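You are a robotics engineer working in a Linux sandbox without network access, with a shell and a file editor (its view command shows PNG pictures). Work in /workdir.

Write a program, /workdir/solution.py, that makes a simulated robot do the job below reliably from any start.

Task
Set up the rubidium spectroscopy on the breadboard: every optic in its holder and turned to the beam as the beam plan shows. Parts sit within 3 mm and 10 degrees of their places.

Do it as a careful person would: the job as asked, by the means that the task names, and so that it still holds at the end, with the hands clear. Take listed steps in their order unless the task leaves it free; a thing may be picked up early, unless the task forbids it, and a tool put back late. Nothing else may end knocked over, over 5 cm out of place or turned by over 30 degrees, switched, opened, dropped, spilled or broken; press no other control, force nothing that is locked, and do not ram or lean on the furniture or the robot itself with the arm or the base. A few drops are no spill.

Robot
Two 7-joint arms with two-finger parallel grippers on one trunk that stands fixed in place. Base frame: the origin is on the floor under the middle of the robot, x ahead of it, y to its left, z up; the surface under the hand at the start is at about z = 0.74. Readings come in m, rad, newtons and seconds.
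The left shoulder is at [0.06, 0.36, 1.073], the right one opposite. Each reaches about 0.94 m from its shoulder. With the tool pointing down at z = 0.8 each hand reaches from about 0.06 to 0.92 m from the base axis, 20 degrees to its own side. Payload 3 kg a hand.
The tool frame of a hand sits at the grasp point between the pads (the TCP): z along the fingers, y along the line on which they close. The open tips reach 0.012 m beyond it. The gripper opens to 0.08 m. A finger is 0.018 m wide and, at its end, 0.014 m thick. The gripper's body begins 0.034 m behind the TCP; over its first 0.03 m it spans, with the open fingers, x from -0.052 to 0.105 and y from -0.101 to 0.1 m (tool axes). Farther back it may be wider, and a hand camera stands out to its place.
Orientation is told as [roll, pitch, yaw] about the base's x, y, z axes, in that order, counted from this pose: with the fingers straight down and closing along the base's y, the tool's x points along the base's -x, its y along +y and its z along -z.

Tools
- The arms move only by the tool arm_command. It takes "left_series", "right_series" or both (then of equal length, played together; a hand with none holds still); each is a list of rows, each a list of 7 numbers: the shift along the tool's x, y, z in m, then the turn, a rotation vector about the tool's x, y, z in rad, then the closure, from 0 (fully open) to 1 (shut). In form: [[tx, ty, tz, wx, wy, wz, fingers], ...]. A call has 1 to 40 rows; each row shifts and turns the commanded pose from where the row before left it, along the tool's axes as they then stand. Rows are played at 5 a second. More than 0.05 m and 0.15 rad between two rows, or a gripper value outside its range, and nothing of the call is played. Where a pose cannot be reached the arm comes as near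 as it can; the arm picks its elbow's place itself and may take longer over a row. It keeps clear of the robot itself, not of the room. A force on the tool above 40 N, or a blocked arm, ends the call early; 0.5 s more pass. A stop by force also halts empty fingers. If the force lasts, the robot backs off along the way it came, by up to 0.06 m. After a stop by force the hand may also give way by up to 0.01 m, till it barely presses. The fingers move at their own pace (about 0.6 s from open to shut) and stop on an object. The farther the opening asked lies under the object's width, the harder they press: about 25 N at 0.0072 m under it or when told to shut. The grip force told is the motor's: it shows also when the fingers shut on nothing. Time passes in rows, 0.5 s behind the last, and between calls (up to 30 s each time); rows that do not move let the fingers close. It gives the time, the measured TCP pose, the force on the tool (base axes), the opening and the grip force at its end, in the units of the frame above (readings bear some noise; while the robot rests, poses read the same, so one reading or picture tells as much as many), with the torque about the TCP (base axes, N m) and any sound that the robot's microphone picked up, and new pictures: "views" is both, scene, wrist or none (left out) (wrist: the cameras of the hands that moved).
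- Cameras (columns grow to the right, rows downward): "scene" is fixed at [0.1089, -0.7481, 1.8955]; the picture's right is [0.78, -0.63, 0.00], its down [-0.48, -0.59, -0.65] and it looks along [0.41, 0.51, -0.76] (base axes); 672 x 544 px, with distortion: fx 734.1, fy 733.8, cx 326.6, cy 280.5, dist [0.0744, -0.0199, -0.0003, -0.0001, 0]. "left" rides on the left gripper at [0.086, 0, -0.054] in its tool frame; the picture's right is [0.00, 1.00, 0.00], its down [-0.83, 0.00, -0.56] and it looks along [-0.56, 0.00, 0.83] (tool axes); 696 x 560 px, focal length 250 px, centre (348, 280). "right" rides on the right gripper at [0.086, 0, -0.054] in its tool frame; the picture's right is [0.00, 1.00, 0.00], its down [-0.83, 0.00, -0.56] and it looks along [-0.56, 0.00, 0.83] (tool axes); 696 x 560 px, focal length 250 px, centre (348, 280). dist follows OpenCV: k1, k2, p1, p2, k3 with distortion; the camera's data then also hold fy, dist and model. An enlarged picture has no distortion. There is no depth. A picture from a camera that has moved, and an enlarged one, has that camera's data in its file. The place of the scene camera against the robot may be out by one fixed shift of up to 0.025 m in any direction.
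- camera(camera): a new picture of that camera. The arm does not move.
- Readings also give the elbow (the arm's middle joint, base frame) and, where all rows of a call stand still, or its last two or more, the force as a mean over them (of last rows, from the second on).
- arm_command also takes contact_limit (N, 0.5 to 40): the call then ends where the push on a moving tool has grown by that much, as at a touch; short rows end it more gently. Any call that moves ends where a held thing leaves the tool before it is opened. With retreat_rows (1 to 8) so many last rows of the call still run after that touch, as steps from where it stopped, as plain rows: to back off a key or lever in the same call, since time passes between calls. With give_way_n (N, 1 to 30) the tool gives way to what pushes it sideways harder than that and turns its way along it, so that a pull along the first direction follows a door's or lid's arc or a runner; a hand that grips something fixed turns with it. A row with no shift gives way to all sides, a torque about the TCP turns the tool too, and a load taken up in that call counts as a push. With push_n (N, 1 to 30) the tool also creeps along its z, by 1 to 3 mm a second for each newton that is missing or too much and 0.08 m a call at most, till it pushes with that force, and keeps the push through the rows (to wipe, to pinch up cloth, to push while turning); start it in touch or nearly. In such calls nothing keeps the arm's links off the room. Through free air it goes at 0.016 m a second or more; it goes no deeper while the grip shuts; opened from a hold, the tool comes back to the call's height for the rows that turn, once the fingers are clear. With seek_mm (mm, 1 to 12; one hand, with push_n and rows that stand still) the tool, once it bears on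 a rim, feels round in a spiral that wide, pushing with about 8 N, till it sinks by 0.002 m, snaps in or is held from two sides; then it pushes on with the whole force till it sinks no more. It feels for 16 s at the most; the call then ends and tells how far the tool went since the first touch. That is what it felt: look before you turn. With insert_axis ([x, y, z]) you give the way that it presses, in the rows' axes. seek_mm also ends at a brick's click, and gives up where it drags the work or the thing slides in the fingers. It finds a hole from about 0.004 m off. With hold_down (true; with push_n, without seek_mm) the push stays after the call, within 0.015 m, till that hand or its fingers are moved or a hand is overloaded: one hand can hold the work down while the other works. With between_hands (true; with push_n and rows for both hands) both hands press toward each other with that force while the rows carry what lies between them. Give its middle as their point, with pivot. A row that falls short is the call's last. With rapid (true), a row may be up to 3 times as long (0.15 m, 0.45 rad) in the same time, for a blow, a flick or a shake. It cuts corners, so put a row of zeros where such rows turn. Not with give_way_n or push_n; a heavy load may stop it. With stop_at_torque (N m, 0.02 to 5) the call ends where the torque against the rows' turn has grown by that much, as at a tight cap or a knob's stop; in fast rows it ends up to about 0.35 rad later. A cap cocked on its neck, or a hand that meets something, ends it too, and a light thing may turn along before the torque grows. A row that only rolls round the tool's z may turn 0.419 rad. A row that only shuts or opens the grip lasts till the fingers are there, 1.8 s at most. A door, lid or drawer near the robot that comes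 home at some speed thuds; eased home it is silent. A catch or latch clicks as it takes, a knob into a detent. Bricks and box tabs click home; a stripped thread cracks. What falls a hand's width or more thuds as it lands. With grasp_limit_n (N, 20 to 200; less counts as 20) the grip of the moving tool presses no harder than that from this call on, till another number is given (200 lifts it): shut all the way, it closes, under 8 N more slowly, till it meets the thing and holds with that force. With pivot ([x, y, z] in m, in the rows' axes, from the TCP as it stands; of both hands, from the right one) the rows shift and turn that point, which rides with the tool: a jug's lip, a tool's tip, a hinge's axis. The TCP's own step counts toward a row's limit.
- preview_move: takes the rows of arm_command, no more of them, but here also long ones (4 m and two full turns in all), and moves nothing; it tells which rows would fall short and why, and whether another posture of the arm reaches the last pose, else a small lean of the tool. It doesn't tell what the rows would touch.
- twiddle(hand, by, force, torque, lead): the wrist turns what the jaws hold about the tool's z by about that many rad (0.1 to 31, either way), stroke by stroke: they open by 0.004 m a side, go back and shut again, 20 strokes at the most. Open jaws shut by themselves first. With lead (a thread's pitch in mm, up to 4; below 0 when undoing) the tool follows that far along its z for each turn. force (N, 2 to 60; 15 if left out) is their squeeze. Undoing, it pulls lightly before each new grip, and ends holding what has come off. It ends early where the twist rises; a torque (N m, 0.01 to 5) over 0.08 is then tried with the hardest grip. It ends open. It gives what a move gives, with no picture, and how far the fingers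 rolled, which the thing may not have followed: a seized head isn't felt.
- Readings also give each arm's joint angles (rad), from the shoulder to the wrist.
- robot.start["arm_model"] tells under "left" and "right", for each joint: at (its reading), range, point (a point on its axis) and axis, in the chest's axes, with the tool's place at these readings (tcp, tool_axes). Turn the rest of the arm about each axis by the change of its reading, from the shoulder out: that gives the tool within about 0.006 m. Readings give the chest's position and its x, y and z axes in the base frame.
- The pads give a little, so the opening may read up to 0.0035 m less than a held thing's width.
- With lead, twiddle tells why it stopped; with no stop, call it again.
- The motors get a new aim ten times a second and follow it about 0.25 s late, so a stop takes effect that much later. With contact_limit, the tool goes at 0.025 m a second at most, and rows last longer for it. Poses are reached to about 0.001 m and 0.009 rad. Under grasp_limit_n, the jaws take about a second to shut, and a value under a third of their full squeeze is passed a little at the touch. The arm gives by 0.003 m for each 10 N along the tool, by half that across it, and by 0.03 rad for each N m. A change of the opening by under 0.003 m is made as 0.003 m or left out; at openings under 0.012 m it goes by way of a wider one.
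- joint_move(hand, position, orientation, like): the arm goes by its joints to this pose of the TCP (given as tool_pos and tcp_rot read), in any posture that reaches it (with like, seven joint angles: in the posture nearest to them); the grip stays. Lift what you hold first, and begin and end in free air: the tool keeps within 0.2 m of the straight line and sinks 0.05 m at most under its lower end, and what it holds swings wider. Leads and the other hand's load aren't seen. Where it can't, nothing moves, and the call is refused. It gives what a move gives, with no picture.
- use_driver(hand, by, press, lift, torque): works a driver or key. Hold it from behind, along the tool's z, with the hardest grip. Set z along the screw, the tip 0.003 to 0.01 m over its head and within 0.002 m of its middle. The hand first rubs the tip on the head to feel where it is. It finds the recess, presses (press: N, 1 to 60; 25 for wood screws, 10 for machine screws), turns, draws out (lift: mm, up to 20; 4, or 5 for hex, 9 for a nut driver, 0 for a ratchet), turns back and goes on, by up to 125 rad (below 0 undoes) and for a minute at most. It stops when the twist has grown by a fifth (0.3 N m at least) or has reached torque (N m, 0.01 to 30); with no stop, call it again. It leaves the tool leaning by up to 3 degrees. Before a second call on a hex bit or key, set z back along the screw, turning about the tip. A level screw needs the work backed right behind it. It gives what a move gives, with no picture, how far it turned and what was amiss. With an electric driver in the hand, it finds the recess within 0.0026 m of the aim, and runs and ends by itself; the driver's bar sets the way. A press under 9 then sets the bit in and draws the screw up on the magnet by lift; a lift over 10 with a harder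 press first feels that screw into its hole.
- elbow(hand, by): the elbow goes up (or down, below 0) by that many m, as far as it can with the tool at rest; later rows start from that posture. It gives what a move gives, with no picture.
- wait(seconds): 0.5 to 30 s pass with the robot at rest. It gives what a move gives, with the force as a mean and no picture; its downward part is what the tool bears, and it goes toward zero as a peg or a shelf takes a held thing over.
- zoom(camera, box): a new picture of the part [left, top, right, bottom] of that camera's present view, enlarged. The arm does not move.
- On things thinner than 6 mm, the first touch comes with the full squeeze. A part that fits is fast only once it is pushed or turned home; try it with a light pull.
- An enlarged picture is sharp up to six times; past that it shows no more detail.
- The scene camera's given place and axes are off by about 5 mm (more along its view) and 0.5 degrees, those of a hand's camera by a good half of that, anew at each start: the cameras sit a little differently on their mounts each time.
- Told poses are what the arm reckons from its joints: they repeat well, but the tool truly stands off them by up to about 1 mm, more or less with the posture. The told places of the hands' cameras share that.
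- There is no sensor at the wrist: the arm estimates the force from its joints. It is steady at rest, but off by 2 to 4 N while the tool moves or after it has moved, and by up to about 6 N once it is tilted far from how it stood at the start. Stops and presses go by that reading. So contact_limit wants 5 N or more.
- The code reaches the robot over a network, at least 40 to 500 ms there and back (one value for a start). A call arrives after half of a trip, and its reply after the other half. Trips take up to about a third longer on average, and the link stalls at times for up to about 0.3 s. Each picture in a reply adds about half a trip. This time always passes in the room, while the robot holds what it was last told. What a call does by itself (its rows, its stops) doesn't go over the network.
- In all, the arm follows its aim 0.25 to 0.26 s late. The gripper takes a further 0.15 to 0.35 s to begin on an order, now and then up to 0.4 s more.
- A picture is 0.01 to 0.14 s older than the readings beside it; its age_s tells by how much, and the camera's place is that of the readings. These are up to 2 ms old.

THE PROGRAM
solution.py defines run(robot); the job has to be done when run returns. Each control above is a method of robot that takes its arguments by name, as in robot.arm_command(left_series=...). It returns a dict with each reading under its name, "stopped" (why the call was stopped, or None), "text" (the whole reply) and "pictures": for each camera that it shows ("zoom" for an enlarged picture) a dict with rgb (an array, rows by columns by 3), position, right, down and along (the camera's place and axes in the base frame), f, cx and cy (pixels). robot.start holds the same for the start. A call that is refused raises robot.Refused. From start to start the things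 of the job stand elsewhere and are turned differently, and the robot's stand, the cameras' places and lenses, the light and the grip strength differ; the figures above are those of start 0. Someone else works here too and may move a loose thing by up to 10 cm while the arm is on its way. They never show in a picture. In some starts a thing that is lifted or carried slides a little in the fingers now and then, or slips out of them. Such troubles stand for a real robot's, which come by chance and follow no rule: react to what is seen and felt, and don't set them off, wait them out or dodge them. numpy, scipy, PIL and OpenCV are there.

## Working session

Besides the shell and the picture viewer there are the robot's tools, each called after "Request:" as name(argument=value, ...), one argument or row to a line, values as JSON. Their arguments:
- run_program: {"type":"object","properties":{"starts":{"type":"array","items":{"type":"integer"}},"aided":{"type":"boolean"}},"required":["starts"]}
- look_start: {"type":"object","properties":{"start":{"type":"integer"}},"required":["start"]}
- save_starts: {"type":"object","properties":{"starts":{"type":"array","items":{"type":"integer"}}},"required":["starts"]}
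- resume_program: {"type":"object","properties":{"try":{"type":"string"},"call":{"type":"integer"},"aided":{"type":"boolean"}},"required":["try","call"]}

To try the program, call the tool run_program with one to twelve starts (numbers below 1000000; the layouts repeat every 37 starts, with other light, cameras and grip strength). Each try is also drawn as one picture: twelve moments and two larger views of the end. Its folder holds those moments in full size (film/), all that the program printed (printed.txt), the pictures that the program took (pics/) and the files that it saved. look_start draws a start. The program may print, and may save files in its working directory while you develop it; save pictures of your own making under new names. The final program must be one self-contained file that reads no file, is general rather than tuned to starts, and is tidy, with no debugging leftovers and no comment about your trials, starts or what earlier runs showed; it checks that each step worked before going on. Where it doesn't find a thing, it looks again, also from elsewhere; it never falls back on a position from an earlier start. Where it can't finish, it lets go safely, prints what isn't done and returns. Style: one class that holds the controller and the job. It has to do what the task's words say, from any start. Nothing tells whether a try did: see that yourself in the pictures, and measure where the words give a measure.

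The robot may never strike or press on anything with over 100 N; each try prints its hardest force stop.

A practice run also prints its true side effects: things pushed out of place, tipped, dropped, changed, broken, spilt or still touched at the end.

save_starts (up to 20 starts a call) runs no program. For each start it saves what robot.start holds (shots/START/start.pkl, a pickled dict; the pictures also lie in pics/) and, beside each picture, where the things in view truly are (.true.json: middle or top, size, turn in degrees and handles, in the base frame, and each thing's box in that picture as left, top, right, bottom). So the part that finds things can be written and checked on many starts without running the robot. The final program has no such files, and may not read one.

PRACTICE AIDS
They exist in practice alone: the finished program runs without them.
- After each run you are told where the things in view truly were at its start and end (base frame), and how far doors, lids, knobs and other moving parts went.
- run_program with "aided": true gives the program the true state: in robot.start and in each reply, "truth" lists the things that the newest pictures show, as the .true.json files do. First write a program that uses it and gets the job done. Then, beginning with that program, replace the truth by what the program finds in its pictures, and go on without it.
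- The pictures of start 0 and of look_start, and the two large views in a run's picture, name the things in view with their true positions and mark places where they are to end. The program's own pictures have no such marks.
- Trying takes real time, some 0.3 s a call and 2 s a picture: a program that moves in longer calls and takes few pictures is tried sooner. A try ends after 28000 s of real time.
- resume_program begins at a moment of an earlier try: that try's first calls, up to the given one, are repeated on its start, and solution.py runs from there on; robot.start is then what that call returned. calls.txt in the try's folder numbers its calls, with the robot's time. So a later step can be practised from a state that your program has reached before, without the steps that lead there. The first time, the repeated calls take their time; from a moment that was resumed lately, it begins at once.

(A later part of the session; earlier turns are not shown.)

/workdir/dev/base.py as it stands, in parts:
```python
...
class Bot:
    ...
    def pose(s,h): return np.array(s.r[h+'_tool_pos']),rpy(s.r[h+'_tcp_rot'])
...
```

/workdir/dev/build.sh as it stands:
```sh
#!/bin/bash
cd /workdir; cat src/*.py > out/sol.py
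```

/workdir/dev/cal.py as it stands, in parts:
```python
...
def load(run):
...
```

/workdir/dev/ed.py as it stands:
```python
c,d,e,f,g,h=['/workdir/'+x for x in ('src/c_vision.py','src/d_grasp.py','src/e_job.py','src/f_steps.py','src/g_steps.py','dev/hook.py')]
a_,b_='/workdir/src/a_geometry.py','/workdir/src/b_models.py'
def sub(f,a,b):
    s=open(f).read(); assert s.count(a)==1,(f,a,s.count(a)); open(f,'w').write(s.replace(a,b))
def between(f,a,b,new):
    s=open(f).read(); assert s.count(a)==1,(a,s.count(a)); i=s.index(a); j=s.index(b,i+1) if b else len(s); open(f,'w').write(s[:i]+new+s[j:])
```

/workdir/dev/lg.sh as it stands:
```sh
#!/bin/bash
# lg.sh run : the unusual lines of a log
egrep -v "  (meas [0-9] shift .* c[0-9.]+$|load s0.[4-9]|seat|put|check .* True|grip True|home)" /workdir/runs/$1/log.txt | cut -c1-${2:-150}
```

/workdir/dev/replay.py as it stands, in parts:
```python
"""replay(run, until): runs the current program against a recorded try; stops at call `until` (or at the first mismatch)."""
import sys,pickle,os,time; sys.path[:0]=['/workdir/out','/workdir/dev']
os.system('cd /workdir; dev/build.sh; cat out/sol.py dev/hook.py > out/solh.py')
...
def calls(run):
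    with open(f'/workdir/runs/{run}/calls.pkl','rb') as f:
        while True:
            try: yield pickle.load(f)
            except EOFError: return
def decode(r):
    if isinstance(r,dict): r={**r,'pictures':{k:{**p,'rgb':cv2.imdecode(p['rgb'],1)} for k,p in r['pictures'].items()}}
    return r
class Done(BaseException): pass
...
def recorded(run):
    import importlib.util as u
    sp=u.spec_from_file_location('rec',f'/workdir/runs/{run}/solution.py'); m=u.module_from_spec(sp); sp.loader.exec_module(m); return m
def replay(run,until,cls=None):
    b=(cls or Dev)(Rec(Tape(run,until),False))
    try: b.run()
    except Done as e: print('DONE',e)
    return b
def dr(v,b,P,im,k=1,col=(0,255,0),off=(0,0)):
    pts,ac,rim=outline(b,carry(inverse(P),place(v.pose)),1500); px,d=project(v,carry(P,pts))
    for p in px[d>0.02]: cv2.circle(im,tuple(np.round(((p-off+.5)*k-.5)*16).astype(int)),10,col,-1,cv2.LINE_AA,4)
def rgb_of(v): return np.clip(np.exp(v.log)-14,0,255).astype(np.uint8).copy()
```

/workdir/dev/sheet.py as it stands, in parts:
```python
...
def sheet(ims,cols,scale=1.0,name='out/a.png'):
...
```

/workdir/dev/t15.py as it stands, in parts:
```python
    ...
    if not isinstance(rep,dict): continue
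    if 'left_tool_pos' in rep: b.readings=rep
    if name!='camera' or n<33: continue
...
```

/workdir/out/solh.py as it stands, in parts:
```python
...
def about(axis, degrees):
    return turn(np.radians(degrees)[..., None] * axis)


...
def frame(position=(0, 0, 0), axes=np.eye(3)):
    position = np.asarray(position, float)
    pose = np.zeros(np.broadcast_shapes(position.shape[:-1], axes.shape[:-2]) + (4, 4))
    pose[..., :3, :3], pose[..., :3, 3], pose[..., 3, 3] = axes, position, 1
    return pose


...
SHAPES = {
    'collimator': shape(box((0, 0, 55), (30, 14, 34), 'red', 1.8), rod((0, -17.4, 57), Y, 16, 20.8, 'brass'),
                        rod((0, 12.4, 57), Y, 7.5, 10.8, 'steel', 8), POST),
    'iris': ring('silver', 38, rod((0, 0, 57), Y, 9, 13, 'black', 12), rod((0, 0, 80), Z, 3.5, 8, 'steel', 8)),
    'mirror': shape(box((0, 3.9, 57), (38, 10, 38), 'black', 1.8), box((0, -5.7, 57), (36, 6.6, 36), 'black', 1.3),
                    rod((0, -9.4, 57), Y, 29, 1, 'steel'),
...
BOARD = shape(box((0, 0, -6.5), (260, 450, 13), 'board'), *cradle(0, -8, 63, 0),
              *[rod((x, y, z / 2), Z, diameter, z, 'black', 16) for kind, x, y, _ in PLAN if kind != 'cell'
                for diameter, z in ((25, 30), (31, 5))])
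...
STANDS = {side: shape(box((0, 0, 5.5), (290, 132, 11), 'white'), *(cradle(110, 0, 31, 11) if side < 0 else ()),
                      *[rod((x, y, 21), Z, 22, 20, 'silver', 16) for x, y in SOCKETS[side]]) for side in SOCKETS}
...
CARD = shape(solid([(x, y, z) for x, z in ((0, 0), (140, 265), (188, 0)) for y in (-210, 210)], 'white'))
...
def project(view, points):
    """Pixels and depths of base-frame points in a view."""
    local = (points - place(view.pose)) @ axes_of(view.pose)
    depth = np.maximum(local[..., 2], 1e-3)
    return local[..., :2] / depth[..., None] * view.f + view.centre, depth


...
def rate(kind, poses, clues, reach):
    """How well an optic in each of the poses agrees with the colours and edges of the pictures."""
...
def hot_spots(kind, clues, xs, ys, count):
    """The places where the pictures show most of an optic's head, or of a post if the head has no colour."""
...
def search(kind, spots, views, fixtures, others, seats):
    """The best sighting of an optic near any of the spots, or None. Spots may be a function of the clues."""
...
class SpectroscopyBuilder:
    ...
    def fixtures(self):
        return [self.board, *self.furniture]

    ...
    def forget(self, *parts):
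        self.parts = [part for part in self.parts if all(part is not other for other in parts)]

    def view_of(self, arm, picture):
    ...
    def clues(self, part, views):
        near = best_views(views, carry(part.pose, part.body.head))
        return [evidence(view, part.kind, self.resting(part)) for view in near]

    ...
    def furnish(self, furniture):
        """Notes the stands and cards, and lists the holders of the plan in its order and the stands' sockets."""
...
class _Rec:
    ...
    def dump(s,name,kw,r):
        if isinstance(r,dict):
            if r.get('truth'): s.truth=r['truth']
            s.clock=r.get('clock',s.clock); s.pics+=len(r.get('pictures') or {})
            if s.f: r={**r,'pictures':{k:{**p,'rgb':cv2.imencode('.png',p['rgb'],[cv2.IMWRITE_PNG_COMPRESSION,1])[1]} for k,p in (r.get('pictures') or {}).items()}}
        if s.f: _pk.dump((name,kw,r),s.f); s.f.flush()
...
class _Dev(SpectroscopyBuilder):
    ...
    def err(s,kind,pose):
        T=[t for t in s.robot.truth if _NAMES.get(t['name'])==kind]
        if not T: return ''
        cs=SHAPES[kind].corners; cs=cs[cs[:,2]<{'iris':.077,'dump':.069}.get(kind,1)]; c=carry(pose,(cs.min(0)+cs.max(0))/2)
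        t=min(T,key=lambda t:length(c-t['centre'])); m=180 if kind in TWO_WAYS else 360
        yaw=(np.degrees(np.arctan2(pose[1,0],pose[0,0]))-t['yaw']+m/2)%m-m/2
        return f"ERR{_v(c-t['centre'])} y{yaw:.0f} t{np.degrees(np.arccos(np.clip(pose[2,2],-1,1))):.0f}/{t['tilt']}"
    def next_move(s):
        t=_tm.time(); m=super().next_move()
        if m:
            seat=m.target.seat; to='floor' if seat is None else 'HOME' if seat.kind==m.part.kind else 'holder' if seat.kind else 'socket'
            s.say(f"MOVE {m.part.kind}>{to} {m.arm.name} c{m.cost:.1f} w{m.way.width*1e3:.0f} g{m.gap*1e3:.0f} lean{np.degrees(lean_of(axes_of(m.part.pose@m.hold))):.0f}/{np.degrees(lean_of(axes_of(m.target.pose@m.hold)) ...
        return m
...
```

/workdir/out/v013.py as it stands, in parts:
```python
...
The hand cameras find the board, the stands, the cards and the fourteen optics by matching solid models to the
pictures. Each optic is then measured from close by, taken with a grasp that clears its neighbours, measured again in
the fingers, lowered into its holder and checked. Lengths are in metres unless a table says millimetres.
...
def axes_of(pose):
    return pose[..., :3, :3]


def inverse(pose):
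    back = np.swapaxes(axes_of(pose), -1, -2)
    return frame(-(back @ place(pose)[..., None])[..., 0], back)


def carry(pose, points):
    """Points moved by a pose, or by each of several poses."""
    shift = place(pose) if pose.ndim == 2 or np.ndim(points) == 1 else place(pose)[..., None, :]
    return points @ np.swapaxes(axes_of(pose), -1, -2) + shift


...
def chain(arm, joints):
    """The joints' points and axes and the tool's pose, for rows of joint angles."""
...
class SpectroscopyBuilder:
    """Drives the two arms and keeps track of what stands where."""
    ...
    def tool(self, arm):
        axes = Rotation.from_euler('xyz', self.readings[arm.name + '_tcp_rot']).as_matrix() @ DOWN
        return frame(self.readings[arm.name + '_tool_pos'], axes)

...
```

```bash
cd /workdir && cat > dev/tl.py <<'E'
# timeline of a thing's truth: tl.py run name [from to]
import sys,pickle,numpy as np
run,name=sys.argv[1:3]; lo,hi=map(int,sys.argv[3:5]) if len(sys.argv)>3 else (0,9999)
last=None
with open(f'/workdir/runs/{run}/calls.pkl','rb') as f:
    for n in range(9999):
        try: nm,kw,r=pickle.load(f)
        except EOFError: break
        if not isinstance(r,dict) or not lo<=n<=hi: continue
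        T=[(tuple(t['centre']),t['yaw'],t['tilt']) for t in r.get('truth') or [] if name in t['name']]
        ch=T and T!=last
        if ch or len(sys.argv)>5:
            side='left' if 'left_series' in kw or kw.get('camera')=='left' else 'right'
            print(n,nm[:4],side[0],r.get('clock'),r.get(side+'_tool_pos'),r.get(side+'_tcp_rot'),r.get(side+'_finger_gap'),T if ch else '',str(r.get('stopped') or '')[:40])
        if T: last=T
E
python dev/tl.py 013_start1 cube 0 190; python dev/tl.py 013_start1 lens 0 420;  sed -n '/MOVE cell>HOME right c0.8/,/MOVE mirror/p' runs/013_start1/log.txt | cut -c1-130 | head -14; sed -n '/MOVE lens>socket/,/STOCK/p' runs/013_start1/log.txt | cut -c1-130
```

```text
0 star r 0.0 [0.4855, -0.2955, 1.1171] [0.0, 0.0, 0.0] 0.0801 [((0.435, 0.114, 0.773), -121.0, 0)] 
169 arm_ l 354.3 [0.4351, 0.1144, 0.876] [0.0, 0.0, -2.119] 0.0799 [((0.451, 0.066, 0.772), 23.0, 139)] 
170 arm_ l 356.5 [0.4349, 0.1136, 0.8761] [0.0, 0.0, -2.114] 0.0418 [((0.457, 0.069, 0.76), -7.0, 109)] 
0 star r 0.0 [0.4855, -0.2955, 1.1171] [0.0, 0.0, 0.0] 0.0801 [((0.473, -0.263, 0.791), 107.0, 0)] 
281 arm_ r 639.8 [0.586, -0.3923, 0.8131] [0.014, 1.029, 2.101] 0.0334 [((0.474, -0.265, 0.791), 107.0, 3)] 
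282 arm_ r 641.8 [0.5863, -0.3925, 0.798] [0.012, 1.033, 2.099] 0.0334 [((0.44, -0.274, 0.748), 169.0, 88)] 
283 zoom r None None None None [((0.437, -0.274, 0.746), 169.0, 91)] 
[309 690s 1000r] MOVE cell>HOME right c0.8 w25 g51 lean16/15 from(674.7 -132.7 765.6) t0
[311 694s 1005r]   meas 1 shift (-0.0 -1.1 1.2) ERR(0.7 -0.8 1.8) y-1 t1/0 c0.8
[316 702s 1013r]   meas 2 shift (0.2 0.9 -1.3) ERR(0.9 0.1 0.5) y-0 t0/0 c0.8
[318 707s 1018r]   grip True gap24.0 F28.0
[321 714s 1028r]   load s0.63 d (-0.2 0.3 0.3) (-0.0 0.3 0.1) gap24.0 ERR(0.6 -0.7 0.5) y-0 t0/0
[323 719s 1035r]   load s0.66 d (-0.5 0.1 0.4) (0.0 0.1 -0.1) gap24.0 ERR(0.5 0.1 -0.5) y-1 t0/0
[324 726s 1043r]   touch (1.2 -0.4 0.6) F [-3.4, 3.2, -0.1] stopped in row 4 (right hand): the force
[328 732s 1049r]   put ERR(-0.2 -0.1 -0.6) y0 t0/11
[328 732s 1050r] MOVE cell>HOME right c0.0 w25 g40 lean0/0 from(465.8 -620.1 752.4) t1
[330 735s 1054r]   meas 1 shift (0.3 0.0 -0.9) ERR(0.1 -0.1 -1.5) y-0 t0/11 c0.1
[335 743s 1062r]   meas 2 shift (-0.6 0.7 0.9) ERR(-0.5 0.6 -0.7) y-0 t0/11 c0.0
[337 748s 1065r]   grip True gap23.3 F28.6
[340 754s 1077r]   load s0.68 d (-0.4 0.3 0.1) (-0.0 0.2 -0.1) gap23.3 ERR(0.1 -1.1 0.2) y-0 t0/11
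[342 759s 1084r]   load s0.73 d (0.0 0.2 0.1) (0.0 -0.1 0.0) gap23.3 ERR(-0.2 -0.6 0.1) y-0 t0/11
[447 982s 1435r] MOVE lens>socket right c1.8 w38 g52 lean30/60 from(492.6 -543.4 746.3) t1
[451 989s 1443r]   meas 2 shift (-0.6 -0.1 -0.3) ERR(2.4 -2.4 -0.4) y-12 t91/91 c2.4
[456 998s 1451r]   meas 3 shift (0.0 -0.0 -1.1) ERR(2.4 -2.3 -0.2) y-12 t89/91 c1.9
[458 1002s 1455r]   grip True gap36.3 F28.1
[461 1009s 1467r]   load s0.65 d (-0.7 0.0 -0.2) (0.0 -0.4 -0.3) gap36.3 ERR(-3.3 -1.5 -0.0) y-0 t1/12
[463 1014s 1476r]   load s0.73 d (0.1 0.1 -0.0) (0.2 0.2 0.0) gap36.3 ERR(-3.5 -1.6 0.8) y-0 t0/12
[463 1014s 1476r]   seat (0.3 0.3 0.0)
[466 1026s 1492r] STOPPED arm_command stopped in row 2 (right hand): it sank and bears again, or is held from two sides; the comma
[466 1026s 1492r]   SEEK (4.4 3.1 -21.5) ): it sank and bears again, or is held fro
[466 1026s 1492r]   home (4.7 3.5 -1.6) F [-3.8, 1.6, 2.5]
[467 1026s 1494r]   load s0.76 d (-0.0 0.1 0.1) (0.1 -0.8 0.2) gap36.1 ERR(-3.7 -1.9 -0.7) y-0 t2/17
[469 1029s 1499r]   load s0.72 d (0.3 0.0 -0.0) (0.1 0.9 -0.0) gap36.1 ERR(-3.9 -1.4 -0.3) y0 t2/17
[469 1029s 1499r]   seat (0.3 -0.0 0.0)
[472 1039s 1512r] STOPPED arm_command stopped in row 2 (right hand): it sank and bears again, or is held from two sides; the comma
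[472 1039s 1512r]   SEEK (5.0 1.2 -20.6) ): it sank and bears again, or is held fro
[472 1039s 1512r]   home (5.5 1.1 -1.5) F [-2.1, 1.2, 2.0]
[473 1039s 1514r]   load s0.76 d (-0.2 0.0 0.0) (0.1 -0.4 0.3) gap36.1 ERR(-3.8 -1.9 -1.1) y-0 t2/17
[475 1042s 1519r]   load s0.74 d (0.2 0.0 -0.0) (0.1 0.8 -0.0) gap36.1 ERR(-3.6 -1.5 -0.5) y-0 t2/17
[475 1042s 1519r]   seat (-0.2 0.3 0.0)
[478 1052s 1534r] STOPPED arm_command stopped in row 2 (right hand): it sank and bears again, or is held from two sides; the comma
[478 1052s 1534r]   SEEK (5.2 0.6 -19.9) ): it sank and bears again, or is held fro
[478 1052s 1534r]   home (5.4 -0.0 -1.2) F [-3.4, 0.4, -0.1]
[479 1052s 1536r]   load s0.73 d (0.0 -0.0 0.0) (0.1 0.7 0.2) gap36.1 ERR(-3.8 -2.3 -1.4) y-1 t4/19
[480 1054s 1539r]   LOWER FAILED
[480 1054s 1539r]   LOOK AGAIN ['(594.4 -480.6 751.0)'] False
[491 1072s 1570r]   load s0.64 d (-0.3 -0.0 0.0) (-0.1 -0.6 -0.0) gap36.1 ERR(-4.1 -2.1 -0.4) y-0 t1/15
[493 1076s 1577r]   load s0.63 d (-0.0 -0.0 0.0) (0.0 0.1 0.3) gap36.1 ERR(-3.6 2.1 -1.1) y-0 t0/15
[495 1082s 1585r]   load s0.73 d (0.6 0.0 0.2) (0.0 1.6 -0.1) gap36.1 ERR(-3.2 2.8 -0.6) y-0 t2/15
[495 1082s 1585r]   seat (0.3 -0.3 0.0)
[498 1088s 1593r]   home (2.6 -2.5 0.1) F [5.0, -3.2, 3.4]
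[499 1088s 1595r]   load s0.80 d (-0.4 0.0 -0.2) (-0.1 1.5 0.2) gap36.1 ERR(-3.9 2.2 -1.7) y1 t2/18
[503 1094s 1603r]   LOOK AGAIN ['(442.4 -479.2 800.4)'] False
[511 1105s 1617r]   GONE lens 4 sc-0.02 sup0.22 ERR(-13.6 5.8 10.8) y-13 t0/54
[541 1158s 1686r] STOCK board (585.6 -90.1 753.0) missing ['lens'] ['coll28', 'phot46', 'yell43', 'filt40', 'blue53', 'cell53', 'm
```

```bash
cd /workdir && cat dev/sheet.py; cat > dev/pic.py <<'E'
# pic.py run n1 n2 ... : contact sheet of the pictures of these calls
import sys,pickle,cv2,numpy as np
sys.path.insert(0,'/workdir/dev')
run=sys.argv[1]; want=list(map(int,sys.argv[2:])); ims=[]
with open(f'/workdir/runs/{run}/calls.pkl','rb') as f:
    for n in range(max(want)+1):
        nm,kw,r=pickle.load(f)
        if n in want:
            for k,p in r['pictures'].items():
                im=cv2.resize(cv2.imdecode(p['rgb'],1),(696,560))[...,::-1].copy(); cv2.putText(im,f'{n} {k}',(5,20),0,.7,(0,0,255),2); ims.append(im)
while len(ims)%2: ims.append(ims[0]*0)
cv2.imwrite('/workdir/out/a.png',np.vstack([np.hstack(ims[i:i+2]) for i in range(0,len(ims),2)]))
E
python dev/pic.py 013_start1 451 456 463 473
```

```text
import numpy as np, cv2
def sheet(ims,cols,scale=1.0,name='out/a.png'):
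    ims=[cv2.resize(i,None,fx=scale,fy=scale,interpolation=cv2.INTER_AREA) if scale!=1 else i for i in ims]
    H=max(i.shape[0] for i in ims);W=max(i.shape[1] for i in ims)
    rows=(len(ims)+cols-1)//cols
    o=np.zeros((rows*H,cols*W,3),np.uint8)
    for k,i in enumerate(ims):
        if i.ndim==2: i=np.dstack([i]*3)
        o[k//cols*H:k//cols*H+i.shape[0],k%cols*W:k%cols*W+i.shape[1]]=i
    cv2.imwrite(name,o[:,:,::-1])
```

View /workdir/out/a.png

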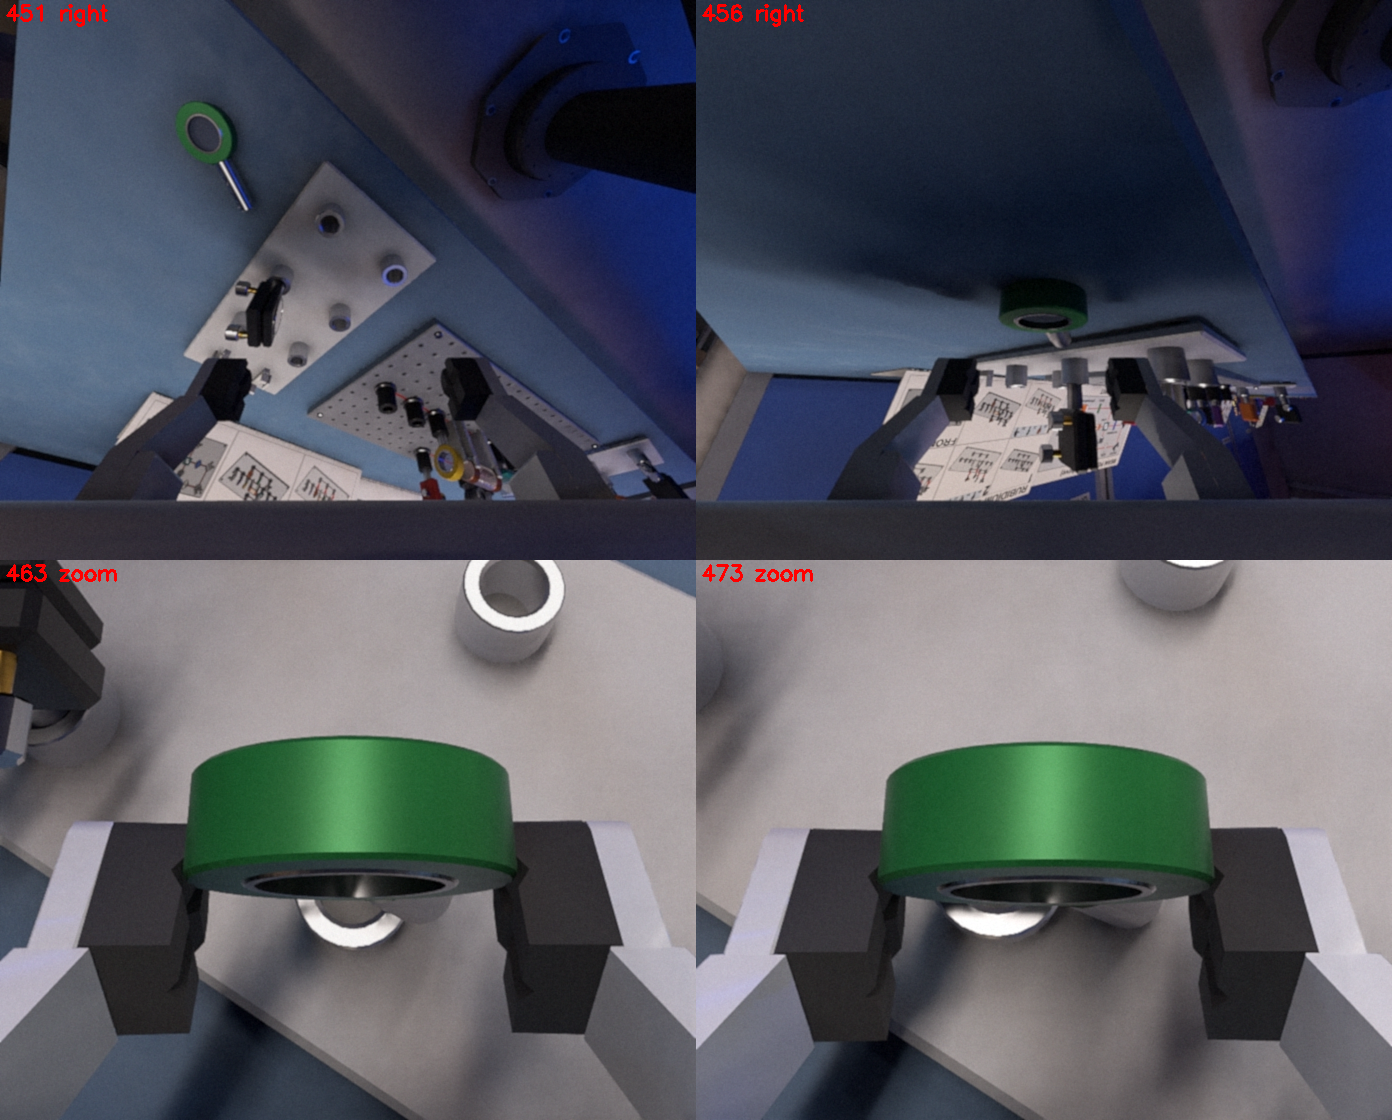

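```bash
cd /workdir && cat > dev/t16.py <<'E'
from replay import *
it=calls('013_start1'); start=decode(next(it)[2])
class R: pass
r=R(); r.start=start; b=SpectroscopyBuilder(r); np.set_printoptions(precision=3,suppress=True,linewidth=150)
for n,(name,kw,rep) in enumerate(it,1):
    if n in(278,280,281,282):
        b.readings=rep; arm=b.arms[1]; T=b.tool(arm); q=np.array([rep['right_joint angles']]); pts,ax,tool=chain(arm,q)
        top=np.array([0.473,-0.263,0.829]); print(n,'q',q,'lens top in tool',carry(inverse(T),top),'down in tool',-T[2,:3])
        if n==281:
            print(pts[0],ax[0],sep='\n'); print('in tool',carry(inverse(T),pts[0][3:]),ax[0][3:]@axes_of(T),sep='\n')
    if n>282: break
E
python dev/t16.py; ls runs/013_start1/film; sed -n '279,283p' runs/013_start1/calls.txt
```

```text
278 q [[-1.585 -1.494  2.059  2.365  1.03   0.236 -2.208]] lens top in tool [-0.086  0.034 -0.146] down in tool [-0.857 -0.007  0.516]
280 q [[-1.585 -1.499  2.065  2.36   1.028  0.237 -2.199]] lens top in tool [-0.082  0.035 -0.147] down in tool [-0.857 -0.007  0.516]
281 q [[-1.593 -1.51   2.084  2.349  1.031  0.227 -2.185]] lens top in tool [-0.073  0.034 -0.152] down in tool [-0.857 -0.007  0.516]
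[[ 0.06  -0.36   1.073]
 [ 0.06  -0.36   1.073]
 [ 0.067 -0.045  1.092]
 [ 0.139 -0.044  1.052]
 [ 0.423 -0.251  0.876]
 [ 0.423 -0.251  0.876]
 [ 0.544 -0.317  0.864]]
[[ 0.     0.     1.   ]
 [ 1.    -0.022  0.   ]
 [ 0.022  0.998  0.061]
 [-0.49   0.064 -0.87 ]
 [ 0.606 -0.693 -0.392]
 [ 0.286  0.649 -0.705]
 [ 0.423 -0.746 -0.515]]
in tool
[[-0.067  0.217 -0.571]
 [-0.051  0.072 -0.207]
 [-0.051  0.072 -0.207]
 [-0.    -0.001 -0.1  ]]
[[-0.901  0.388  0.195]
 [ 0.131 -0.186  0.974]
 [-0.818 -0.575 -0.   ]
 [ 0.001 -0.002  1.   ]]
282 q [[-1.62  -1.506  2.115  2.337  0.979  0.194 -2.122]] lens top in tool [-0.06   0.035 -0.161] down in tool [-0.859 -0.006  0.512]
00_0s.png
01_38s.png
02_107s.png
03_161s.png
04_230s.png
05_321s.png
06_560s.png
07_771s.png
08_1002s.png
09_1173s.png
10_1374s.png
11_1563s.png
279 635.6 s zoom
280 637.6 s arm_command
281 639.8 s arm_command
282 641.8 s arm_command
283 642.0 s zoom
```

```bash
cd /workdir && sed -i 's/grip True|home)"/grip True|home)|STOPPED arm_command stopped in row 2 .*it sank|MOVE .* c0.[0-9] .*lean0.0"/' dev/lg.sh; for s in 2 4 6; do echo == $s; dev/lg.sh 013_start$s 130; done
```

```text
== 2
[30 47s 124r] STOCK board (584.9 -38.9 753.0) missing [] ['coll52', 'phot44', 'yell50', 'lens60', 'cube45', 'filt53', 'blue47', 'c
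[120 226s 361r] MOVE mirror>HOME left c0.6 w38 g53 lean15/15 from(648.1 115.5 752.6) t0
[143 263s 417r] MOVE dump>HOME right c1.0 w28 g43 lean15/15 from(421.0 -392.2 750.8) t1
[166 305s 481r] MOVE cube>HOME left c1.8 w34 g49 lean0/0 from(726.6 186.9 740.7) t1
[191 351s 549r] MOVE cube>HOME left c1.7 w34 g42 lean0/0 from(460.0 318.3 751.0) t2
[281 495s 750r] MOVE yellow waveplate>HOME left c2.0 w12 g27 lean0/0 from(625.0 -4.5 753.2) t0
[321 561s 846r]   SEEK (-0.6 -0.2 -21.9) ): it sank and bears again, or is held fro
== 4
[30 48s 134r] STOCK board (684.5 110.5 753.0) missing [] ['coll56', 'phot40', 'yell32', 'lens44', 'cube35', 'filt33', 'blue43', 'c
[30 48s 146r] MOVE cube>socket left c1.9 w34 g49 lean0/0 from(782.9 318.1 753.6) t12
[121 252s 400r] MOVE collimator>HOME left c0.3 w30 g45 lean15/15 from(643.9 35.0 753.3) t1
[187 357s 553r] MOVE dump>HOME left c1.4 w23 g38 lean15/15 from(834.8 72.7 739.9) t0
[209 396s 608r] MOVE cube>HOME left c1.7 w34 g42 lean0/0 from(572.8 397.2 751.0) t1
[221 418s 637r]   load s0.38 d (-0.4 0.0 0.0) (0.3 1.0 -0.3) gap33.4 ERR(-0.6 -1.3 -0.6) y0 t1/4
[320 588s 874r] MOVE filter>HOME left c1.9 w10 g25 lean15/15 from(857.7 532.4 740.1) t0
[366 676s 995r] MOVE mirror>HOME left c0.2 w38 g53 lean15/15 from(615.9 -184.0 750.9) t1
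[399 736s 1071r] STOPPED arm_command stopped in row 5 (left hand): the held thing left the tool; the commanded pose is now the mea
[399 736s 1071r]   LET GO lens gap0.0 (648.8 394.8 843.9)
[401 740s 1073r]   LOOK AGAIN ['(648.7 394.9 753.0)'] False
[409 748s 1087r]    now lens (649.0 395.7 750.9) up1.00 s0.23 new ERR(-0.0 -1.3 -0.3) y-1 t0/0
[432 794s 1144r] MOVE photodiode>HOME left c0.1 w32 g47 lean15/15 from(786.8 564.1 740.1) t1
[442 814s 1167r] STOPPED arm_command stopped in row 9 (left hand): the held thing left the tool; the commanded pose is now the mea
[442 814s 1167r] TEXT heard: thud
[442 814s 1167r]   LET GO photodiode gap0.0 (786.3 566.2 926.8)
[443 816s 1168r]   LOOK AGAIN ['(786.3 566.2 753.0)'] False
[451 828s 1187r]    now photodiode (785.4 564.7 740.4) up1.00 s0.44 new ERR(-0.6 -0.4 0.2) y-0 t0/0
[451 828s 1189r] MOVE photodiode>HOME left c0.1 w32 g47 lean15/15 from(785.4 564.7 740.4) t1
== 6
[30 51s 141r] STOCK board (585.5 110.0 753.0) missing [] ['coll49', 'phot52', 'yell47', 'lens39', 'cube35', 'filt43', 'blue52', 'c
[30 51s 156r] MOVE lens>socket right c1.9 w38 g52 lean28/60 from(340.1 25.4 744.8) t14
[58 136s 247r] TEXT heard: thud
[60 137s 250r]   GONE lens 1 sc-0.17 sup0.25 ERR(-19.4 74.8 42.8) y77 t0/91
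[60 137s 250r]   LOOK AGAIN ['(440.6 -243.2 800.4)'] False
[68 148s 263r]   GONE lens 4 sc-0.30 sup0.20 ERR(-19.4 74.8 42.8) y77 t0/91
[68 148s 265r]    now lens (433.5 -344.6 746.3) up0.01 s0.43 new ERR(-0.1 0.6 0.6) y-0 t90/91
[91 213s 365r] MOVE photodiode>socket left c2.2 w32 g47 lean30/60 from(616.2 344.2 756.0) t9
[92 226s 375r]   UNTANGLE left (708.9 452.5 903.8)
[117 272s 449r] MOVE cell>floor left c3.1 w69 g77 lean15/15 from(552.5 22.1 766.0) t11
[130 313s 499r]   touch (1.1 -0.1 1.8) F [1.2, 0.8, 2.7] stopped in row 5 (left hand): the force 
[134 319s 506r]   LOOK AGAIN ['(466.4 560.2 752.4)'] False
[142 329s 521r]    now cell (464.3 563.9 752.1) up1.00 s0.57 shifted ERR(1.3 -0.1 -0.9) y-0 t0/5
[142 329s 585r] MOVE lens>floor right c3.8 w38 g52 lean45/45 from(433.5 -344.6 746.3) t64
[162 406s 662r] MOVE lens>socket right c1.8 w38 g52 lean30/60 from(731.2 -393.5 746.3) t2
[186 451s 720r] MOVE collimator>HOME left c1.1 w30 g45 lean0/0 from(605.3 106.1 752.9) t1
[231 531s 833r] MOVE mirror>HOME left c0.5 w38 g53 lean15/15 from(745.5 -83.9 739.8) t0
[275 612s 945r] MOVE cube>HOME left c1.7 w34 g42 lean0/0 from(753.7 186.8 740.8) t0
[285 630s 963r] STOPPED arm_command stopped in row 8 (left hand): the held thing left the tool; the commanded pose is now the meas
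[285 630s 963r]   LET GO cube gap0.0 (753.1 186.6 878.9)
[286 631s 964r]   LOOK AGAIN ['(753.1 186.6 753.0)'] False
[294 641s 981r]    now cube (752.3 134.2 771.7) up-0.34 s0.49 new ERR(1.3 -1.1 0.5) y-0 t110/109
[294 641s 1003r] MOVE cube>floor left c4.3 w34 g49 lean25/29 from(752.3 134.2 771.7) t22
[310 704s 1061r]   touch (-0.6 -0.6 1.5) F [0.1, -0.8, 1.3] stopped in row 4 (left hand): the force 
[314 708s 1068r]   LOOK AGAIN ['(497.0 280.2 770.0)'] False
[322 719s 1082r]    now cube (535.6 280.1 784.5) up-0.33 s0.49 shifted ERR(0.1 -0.0 0.5) y1 t109/109
[322 719s 1109r] MOVE cube>floor left c3.9 w34 g49 lean11/14 from(535.6 280.1 784.5) t27
[337 782s 1177r]   touch (0.5 -0.3 1.5) F [1.8, 0.4, 2.1] stopped in row 4 (left hand): the force 
[341 786s 1184r]   LOOK AGAIN ['(671.4 -66.4 770.0)'] False
[350 805s 1208r]    now cube (644.6 -37.8 784.9) up-0.33 s0.49 shifted ERR(0.0 -0.0 1.0) y-1 t109/109
[350 805s 1212r] MOVE cube>socket right c4.3 w34 g49 lean49/60 from(644.6 -37.8 784.9) t3
[374 851s 1282r] MOVE cube>HOME left c1.7 w34 g42 lean0/0 from(436.9 -171.3 751.0) t1
[397 901s 1343r] MOVE cell>HOME left c1.6 w25 g40 lean30/30 from(464.3 563.9 752.1) t0
[407 924s 1366r] STOPPED arm_command stopped in row 9 (left hand): the held thing left the tool; the commanded pose is now the mea
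[407 924s 1366r]   LET GO cell gap0.0 (467.9 567.5 876.2)
[409 927s 1368r]   LOOK AGAIN ['(467.9 567.5 753.0)'] False
[417 936s 1383r]    now cell (461.4 577.2 752.5) up1.00 s0.54 new ERR(1.4 0.2 -0.5) y-0 t0/80
[417 936s 1388r] MOVE cell>HOME left c0.3 w25 g40 lean15/15 from(461.4 577.2 752.5) t4
[532 1152s 1669r]   meas 1 shift (-0.3 -0.7 -0.2) ERR(-0.4 -1.4 0.0) y0 t0/0 NONE
```

```bash
cd /workdir && sed -n '2,14p' runs/013_start6/log.txt | cut -c1-130; sed -n '/MOVE photodiode>socket/,/MOVE lens>floor/p' runs/013_start6/log.txt | cut -c1-130; grep -h "  home" runs/013_start*/log.txt | awk '{gsub(/[()]/,""); print $7}' | sort -n | tr '\n' ' '; grep -h check runs/013_start4/log.txt | cut -c1-100; python dev/pic.py 013_start6 39 48 52 56
```

```text
[30 51s 156r] MOVE lens>socket right c1.9 w38 g52 lean28/60 from(340.1 25.4 744.8) t14
[34 88s 184r]   meas 2 shift (-0.6 2.0 1.4) ERR(-36.0 -9.4 0.4) y-17 t90/91 c1.9
[39 98s 194r]   meas 3 shift (-0.1 0.2 0.5) ERR(-36.0 -9.3 0.5) y-17 t90/91 c1.9
[41 102s 198r]   grip True gap35.9 F36.8
[44 109s 210r]   load s0.57 d (-0.2 0.2 -0.0) (0.0 0.5 0.4) gap35.9 ERR(4.2 2.4 -36.4) y0 t1/164
[46 115s 219r]   load s0.69 d (0.2 0.2 0.1) (0.3 1.1 -0.6) gap35.9 ERR(3.9 3.1 -37.6) y1 t1/164
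[46 115s 219r]   seat (-0.9 -0.0 0.0)
[49 121s 226r]   home (0.5 -0.4 -2.2) F [0.5, -3.8, -1.2]
[50 121s 229r]   load s0.72 d (0.9 0.1 -0.3) (0.1 0.1 -0.0) gap35.9 ERR(4.0 2.5 -37.9) y1 t0/164
[52 124s 233r]   load s0.68 d (-0.4 0.1 0.0) (0.1 0.7 -0.2) gap35.9 ERR(4.1 3.2 -37.9) y1 t1/164
[52 124s 233r]   seat (-1.0 -0.1 0.0)
[55 131s 241r]   home (-0.7 -0.1 -1.8) F [-0.2, -3.7, 0.7]
[56 131s 243r]   load s0.69 d (-0.0 0.0 -0.0) (0.0 -0.2 0.3) gap35.9 ERR(3.5 3.6 -37.6) y2 t0/165
[91 213s 365r] MOVE photodiode>socket left c2.2 w32 g47 lean30/60 from(616.2 344.2 756.0) t9
[92 226s 375r]   UNTANGLE left (708.9 452.5 903.8)
[97 234s 387r]   meas 2 shift (0.0 -0.6 -1.9) ERR(1.1 0.1 -0.6) y1 t89/90 c2.1
[102 243s 397r]   meas 3 shift (-0.3 0.6 -0.0) ERR(0.9 0.2 -0.5) y0 t89/90 c2.6
[104 248s 401r]   grip True gap31.4 F37.0
[107 254s 412r]   load s0.59 d (0.4 0.1 0.1) (-0.0 0.4 0.3) gap31.4 ERR(1.9 0.0 1.2) y0 t1/2
[109 259s 421r]   load s0.67 d (0.2 0.2 -0.0) (0.1 0.5 -0.1) gap31.4 ERR(1.3 -0.2 0.4) y0 t0/1
[109 259s 421r]   seat (0.4 0.4 0.0)
[112 266s 428r]   home (0.6 -0.3 0.6) F [3.5, 2.8, 2.1]
[113 266s 431r]   load s0.71 d (0.3 0.1 -0.1) (0.0 0.5 -0.1) gap31.4 ERR(1.2 0.5 0.6) y0 t1/1
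[117 272s 438r]   put ERR(1.2 0.2 -0.3) y0 t0/0
[117 272s 449r] MOVE cell>floor left c3.1 w69 g77 lean15/15 from(552.5 22.1 766.0) t11
[119 287s 463r]   meas 1 shift (-0.0 0.3 1.3) ERR(0.5 0.4 2.3) y0 t0/0 c3.2
[124 295s 471r]   meas 2 shift (0.1 -0.5 -1.1) ERR(0.5 -0.2 1.2) y0 t0/0 c3.1
[126 300s 476r]   grip True gap69.4 F36.4
[129 306s 488r]   load s0.62 d (2.8 0.5 2.3) (-0.0 -11.9 0.1) gap69.2 ERR(0.5 0.7 1.1) y-0 t12/10
[130 313s 499r]   touch (1.1 -0.1 1.8) F [1.2, 0.8, 2.7] stopped in row 5 (left hand): the force 
[134 319s 506r]   LOOK AGAIN ['(466.4 560.2 752.4)'] False
[142 329s 521r]    now cell (464.3 563.9 752.1) up1.00 s0.57 shifted ERR(1.3 -0.1 -0.9) y-0 t0/5
[142 329s 521r]   put ERR(1.3 -0.1 -0.9) y-0 t0/5
[142 329s 585r] MOVE lens>floor right c3.8 w38 g52 lean45/45 from(433.5 -344.6 746.3) t64
-2.2 -1.8 -1.6 -1.5 -1.3 -1.2 -0.9 -0.7 -0.7 -0.6 -0.5 -0.4 -0.4 -0.4 -0.4 -0.4 -0.4 -0.4 -0.4 -0.3 -0.3 -0.3 -0.3 -0.3 -0.3 -0.3 -0.3 -0.3 -0.2 -0.2 -0.2 -0.2 -0.1 -0.1 -0.1 -0.1 -0.1 -0.1 -0.1 -0.1 -0.1 -0.0 -0.0 0.0 0.0 0.0 0.0 0.0 0.0 0.0 0.0 0.1 0.1 0.1 0.1 0.1 0.1 0.1 0.1 0.2 0.2 0.2 0.2 0.3 0.4 0.4 0.4 0.4 0.4 0.5 0.6 0.6 0.7 0.7 0.7 0.9 0.9 1.3 [493 900s 1305r]   check collimator (-0.5 -1.5 0.2) y0.1 True ERR(-1.1 -1.0 0.2) y-1 t0/0
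[493 900s 1305r]   check iris (-0.6 -1.9 -0.5) y-0.3 True ERR(-1.0 -1.4 -0.5) y-0 t0/0
[493 900s 1305r]   check mirror (0.1 -1.3 -0.3) y-0.3 True ERR(-0.3 -1.8 -0.4) y-0 t0/0
[493 900s 1305r]   check dump (-0.1 -1.7 -0.2) y0.1 True ERR(-0.4 -1.2 -0.0) y-1 t0/0
[493 900s 1305r]   check mirror (-0.2 -1.7 -0.3) y-0.3 True ERR(0.3 -2.1 -0.3) y-0 t0/0
[493 900s 1305r]   check blue waveplate (-0.2 -1.6 -0.5) y0.9 True ERR(-0.6 -1.1 -0.7) y-0 t0/0
[493 900s 1305r]   check cube (-0.4 -1.7 0.2) y-0.8 True ERR(-0.8 -1.3 0.6) y0 t0/0
[493 900s 1305r]   check cell (-0.2 -1.6 0.1) y-0.2 True ERR(-0.6 -1.2 0.1) y-0 t0/2
[493 900s 1305r]   check yellow waveplate (-0.3 -0.6 0.4) y0.3 True ERR(-0.7 -0.2 0.2) y0 t0/0
[493 900s 1305r]   check filter (-0.1 -0.3 0.2) y-0.3 True ERR(-0.5 0.1 0.2) y-0 t0/0
[493 900s 1305r]   check mirror (0.2 -0.1 -0.1) y-0.6 True ERR(-0.4 1.3 -0.1) y-1 t0/0
[493 900s 1305r]   check mirror (-0.5 -2.1 0.0) y-0.6 True ERR(0.1 -2.5 0.0) y-2 t0/0
[493 900s 1305r]   check lens (0.6 -1.5 0.4) y1.9 True ERR(0.1 -0.9 0.3) y2 t0/0
[493 900s 1305r]   check photodiode (-0.1 -0.1 0.4) y-1.6 True ERR(-0.5 -0.3 0.1) y-2 t0/0
```

```bash
cd /workdir && python dev/pic.py 013_start6 32 34 39 46
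```

```text
(no output)
```

View /workdir/out/a.png

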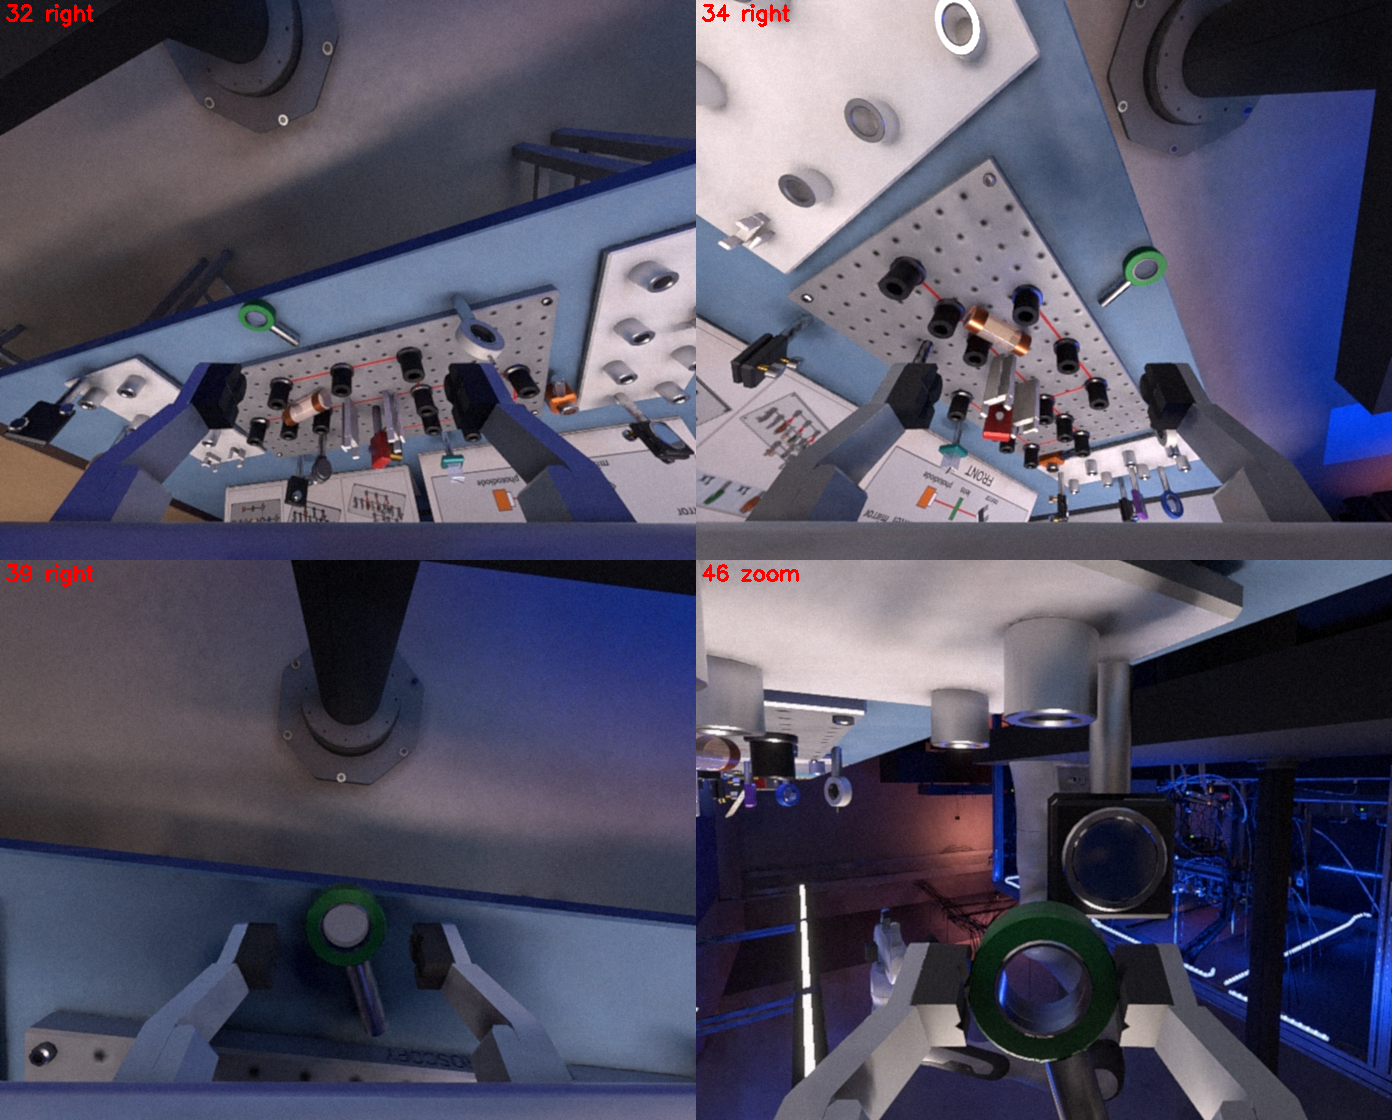

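```bash
cd /workdir
cat > dev/st.py <<'E'
# state(run,n): builder as it was at call n; views(b,run,ns)
from replay import *
from solh import _NAMES
def pack(b): return dict(mounts=[a.mount for a in b.arms],board=b.board.pose,furn=[(f.side,len(f.body.solids)==1,f.pose) for f in b.furniture],parts=[(p.kind,p.pose) for p in b.parts])
def state(run,n=0):
    fn=f'/workdir/runs/{run}/states.pkl'
    if not os.path.exists(fn):
        class K(recorded(run)._Dev):
            def next_move(s): raise Done('survey')
        pickle.dump((0,pack(replay(run,999,K))),open(fn,'wb'))
    S=None
    with open(fn,'rb') as f:
        while True:
            try: k,s=pickle.load(f)
            except EOFError: break
            if S is None or k<=n: S=s
    class R:
        class Refused(Exception): pass
        def say(s,*a): print(*a)
    r=R(); r.start=decode(next(calls(run))[2]); r.truth=[]; r.f=None; b=Dev(r)
    for a,m in zip(b.arms,S['mounts']): a.mount=m
    b.board=Record(body=BOARD,pose=S['board']); b.furnish([Record(body=CARD if c else STANDS[sd],pose=P,side=sd) for sd,c,P in S['furn']])
    b.parts=[Record(kind=k,body=SHAPES[k],pose=P,moved=0,handy=None,stuck=None,score=0) for k,P in S['parts']]
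    return b
def views(b,run,ns):
    V=[]
    for n,(name,kw,rep) in enumerate(calls(run)):
        if isinstance(rep,dict):
            if 'left_tool_pos' in rep: b.readings=rep
            if rep.get('truth'): b.robot.truth=rep['truth']
            if n in ns and rep['pictures']:
                k,p=list(decode(rep)['pictures'].items())[0]; V.append(b.view_of([a for a in b.arms if a.name==kw['camera']][0],p)); V[-1].n=n
        if n>=max(ns): return V
def lying_pose(kind,t):
    "rough"
    return None
def show(V,things,size=330,pad=0.06):
    ims=[]
    for v in V:
        c,d=project(v,carry(things[0][1],things[0][0].centre)); h=pad*v.f/d; k=size/(2*h); off=c-h
        im=cv2.warpAffine(rgb_of(v),np.array([[k,0,(.5-off[0])*k-.5],[0,k,(.5-off[1])*k-.5]]),(size,size))
        for (body,P),col in zip(things,((0,255,0),(255,0,0),(255,255,0))): dr(v,body,P,im,k,col,off)
        ims.append(im)
    sheet(ims,min(len(ims),4),name='/workdir/out/a.png')
E
cd dev; python - <<'E'
from ed import *
sub(h,"        t=_tm.time(); m=super().next_move()\n","        if s.robot.f: _pk.dump((s.robot.n,dict(mounts=[a.mount for a in s.arms],board=s.board.pose,furn=[(f.side,len(f.body.solids)==1,f.pose) for f in s.furniture],parts=[(p.kind,p.pose) for p in s.parts])),open('states.pkl','ab'))\n        t=_tm.time(); m=super().next_move()\n")
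E
cd ..; cat > dev/t17.py <<'E'
from st import *
np.set_printoptions(precision=2,suppress=True,linewidth=200)
for run,ns,P0 in (('013_start6',[32,34,39],None),('013_start1',[449,451,456],(0.4926,-0.5434,0.7463))):
    b=state(run); V=views(b,run,ns); p=[p for p in b.parts if p.kind=='lens'][0]
    if P0:
        b.forget(p); t=[t for t in b.robot.truth if 'lens' in t['name']][0]
        p=search('lens',lambda C:hot_spots('lens',C,np.arange(.38,.6,.004),np.arange(-.7,-.4,.004),2),V,b.fixtures(),b.parts,[]); b.parts.append(p)
    print(run,b.err('lens',p.pose)); pickle.dump((p.pose,b.clues(p,V)),open(f'out/ring_{run}.pkl','wb'))
    ang=np.arange(-180,180,6); head=p.body.head
    poses=p.pose@frame(head,about(Y,ang))@frame(-head)
    for C in (b.clues(p,V[:2]),b.clues(p,V)):
        sc=rate('lens',poses,C,0.0013); print(np.round(sc*100).astype(int))
    print([b.err('lens',poses[i]) for i in np.argsort(-sc)[:2]])
E
time python dev/t17.py
```

```text
[30 51s 32r] STOCK board (585.5 110.0 753.0) missing [] ['coll49', 'phot52', 'yell47', 'lens39', 'cube35', 'filt43', 'blue52', 'cell57', 'mirr44', 'mirr44', 'mirr41', 'mirr38', 'dump49', 'iris40'] ['0.38', '0.40', '0.40', '0.42']
DONE survey
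013_start6 ERR(-35.6 -9.8 -0.2) y-14 t88/91
[36 34 29 27 23 22 26 27 25 25 20 17 17 18 19 16 20 17 21 25 29 32 35 35 36 37 35 36 36 36 37 36 35 36 36 37 38 39 38 36 35 32 29 30 26 22 18 17 17 15 18 19 20 21 22 26 31 36 41 39]
[36 34 28 27 23 22 23 25 25 26 24 22 21 21 22 20 20 18 18 21 25 29 32 32 33 34 34 34 35 35 36 35 35 34 34 34 35 34 34 32 32 30 30 32 28 26 24 23 22 20 22 23 23 23 23 25 29 34 40 36]
['ERR(1.2 -0.0 0.9) y-2 t92/91', 'ERR(1.9 -1.9 0.9) y-8 t92/91']
[30 51s 32r] STOCK board (585.6 -90.1 753.0) missing [] ['coll28', 'phot46', 'yell43', 'lens52', 'cube45', 'filt40', 'blue53', 'cell53', 'mirr50', 'mirr50', 'mirr40', 'mirr41', 'dump48', 'iris39'] ['0.39', '0.43', '0.38', '0.42']
DONE survey
013_start1 ERR(-1.3 0.5 -0.7) y3 t88/91
[21 23 23 23 24 23 24 24 23 24 24 24 20 20 23 24 23 23 23 23 23 23 23 22 23 24 26 27 31 35 41 39 38 32 28 26 25 24 23 23 23 23 25 25 24 24 24 24 23 24 24 26 26 26 26 24 22 22 22 21]
[26 26 26 26 27 25 27 27 27 27 28 26 23 22 27 29 27 27 27 29 30 30 29 30 30 32 33 35 38 41 49 48 44 40 36 33 33 32 30 27 27 27 27 27 28 29 28 28 27 31 31 31 30 30 30 31 26 25 25 25]
['ERR(-1.3 0.5 -0.7) y3 t88/91', 'ERR(0.3 -0.6 -0.8) y-3 t88/91']
real	1m8.435s
user	1m8.096s
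sys	0m1.237s
```

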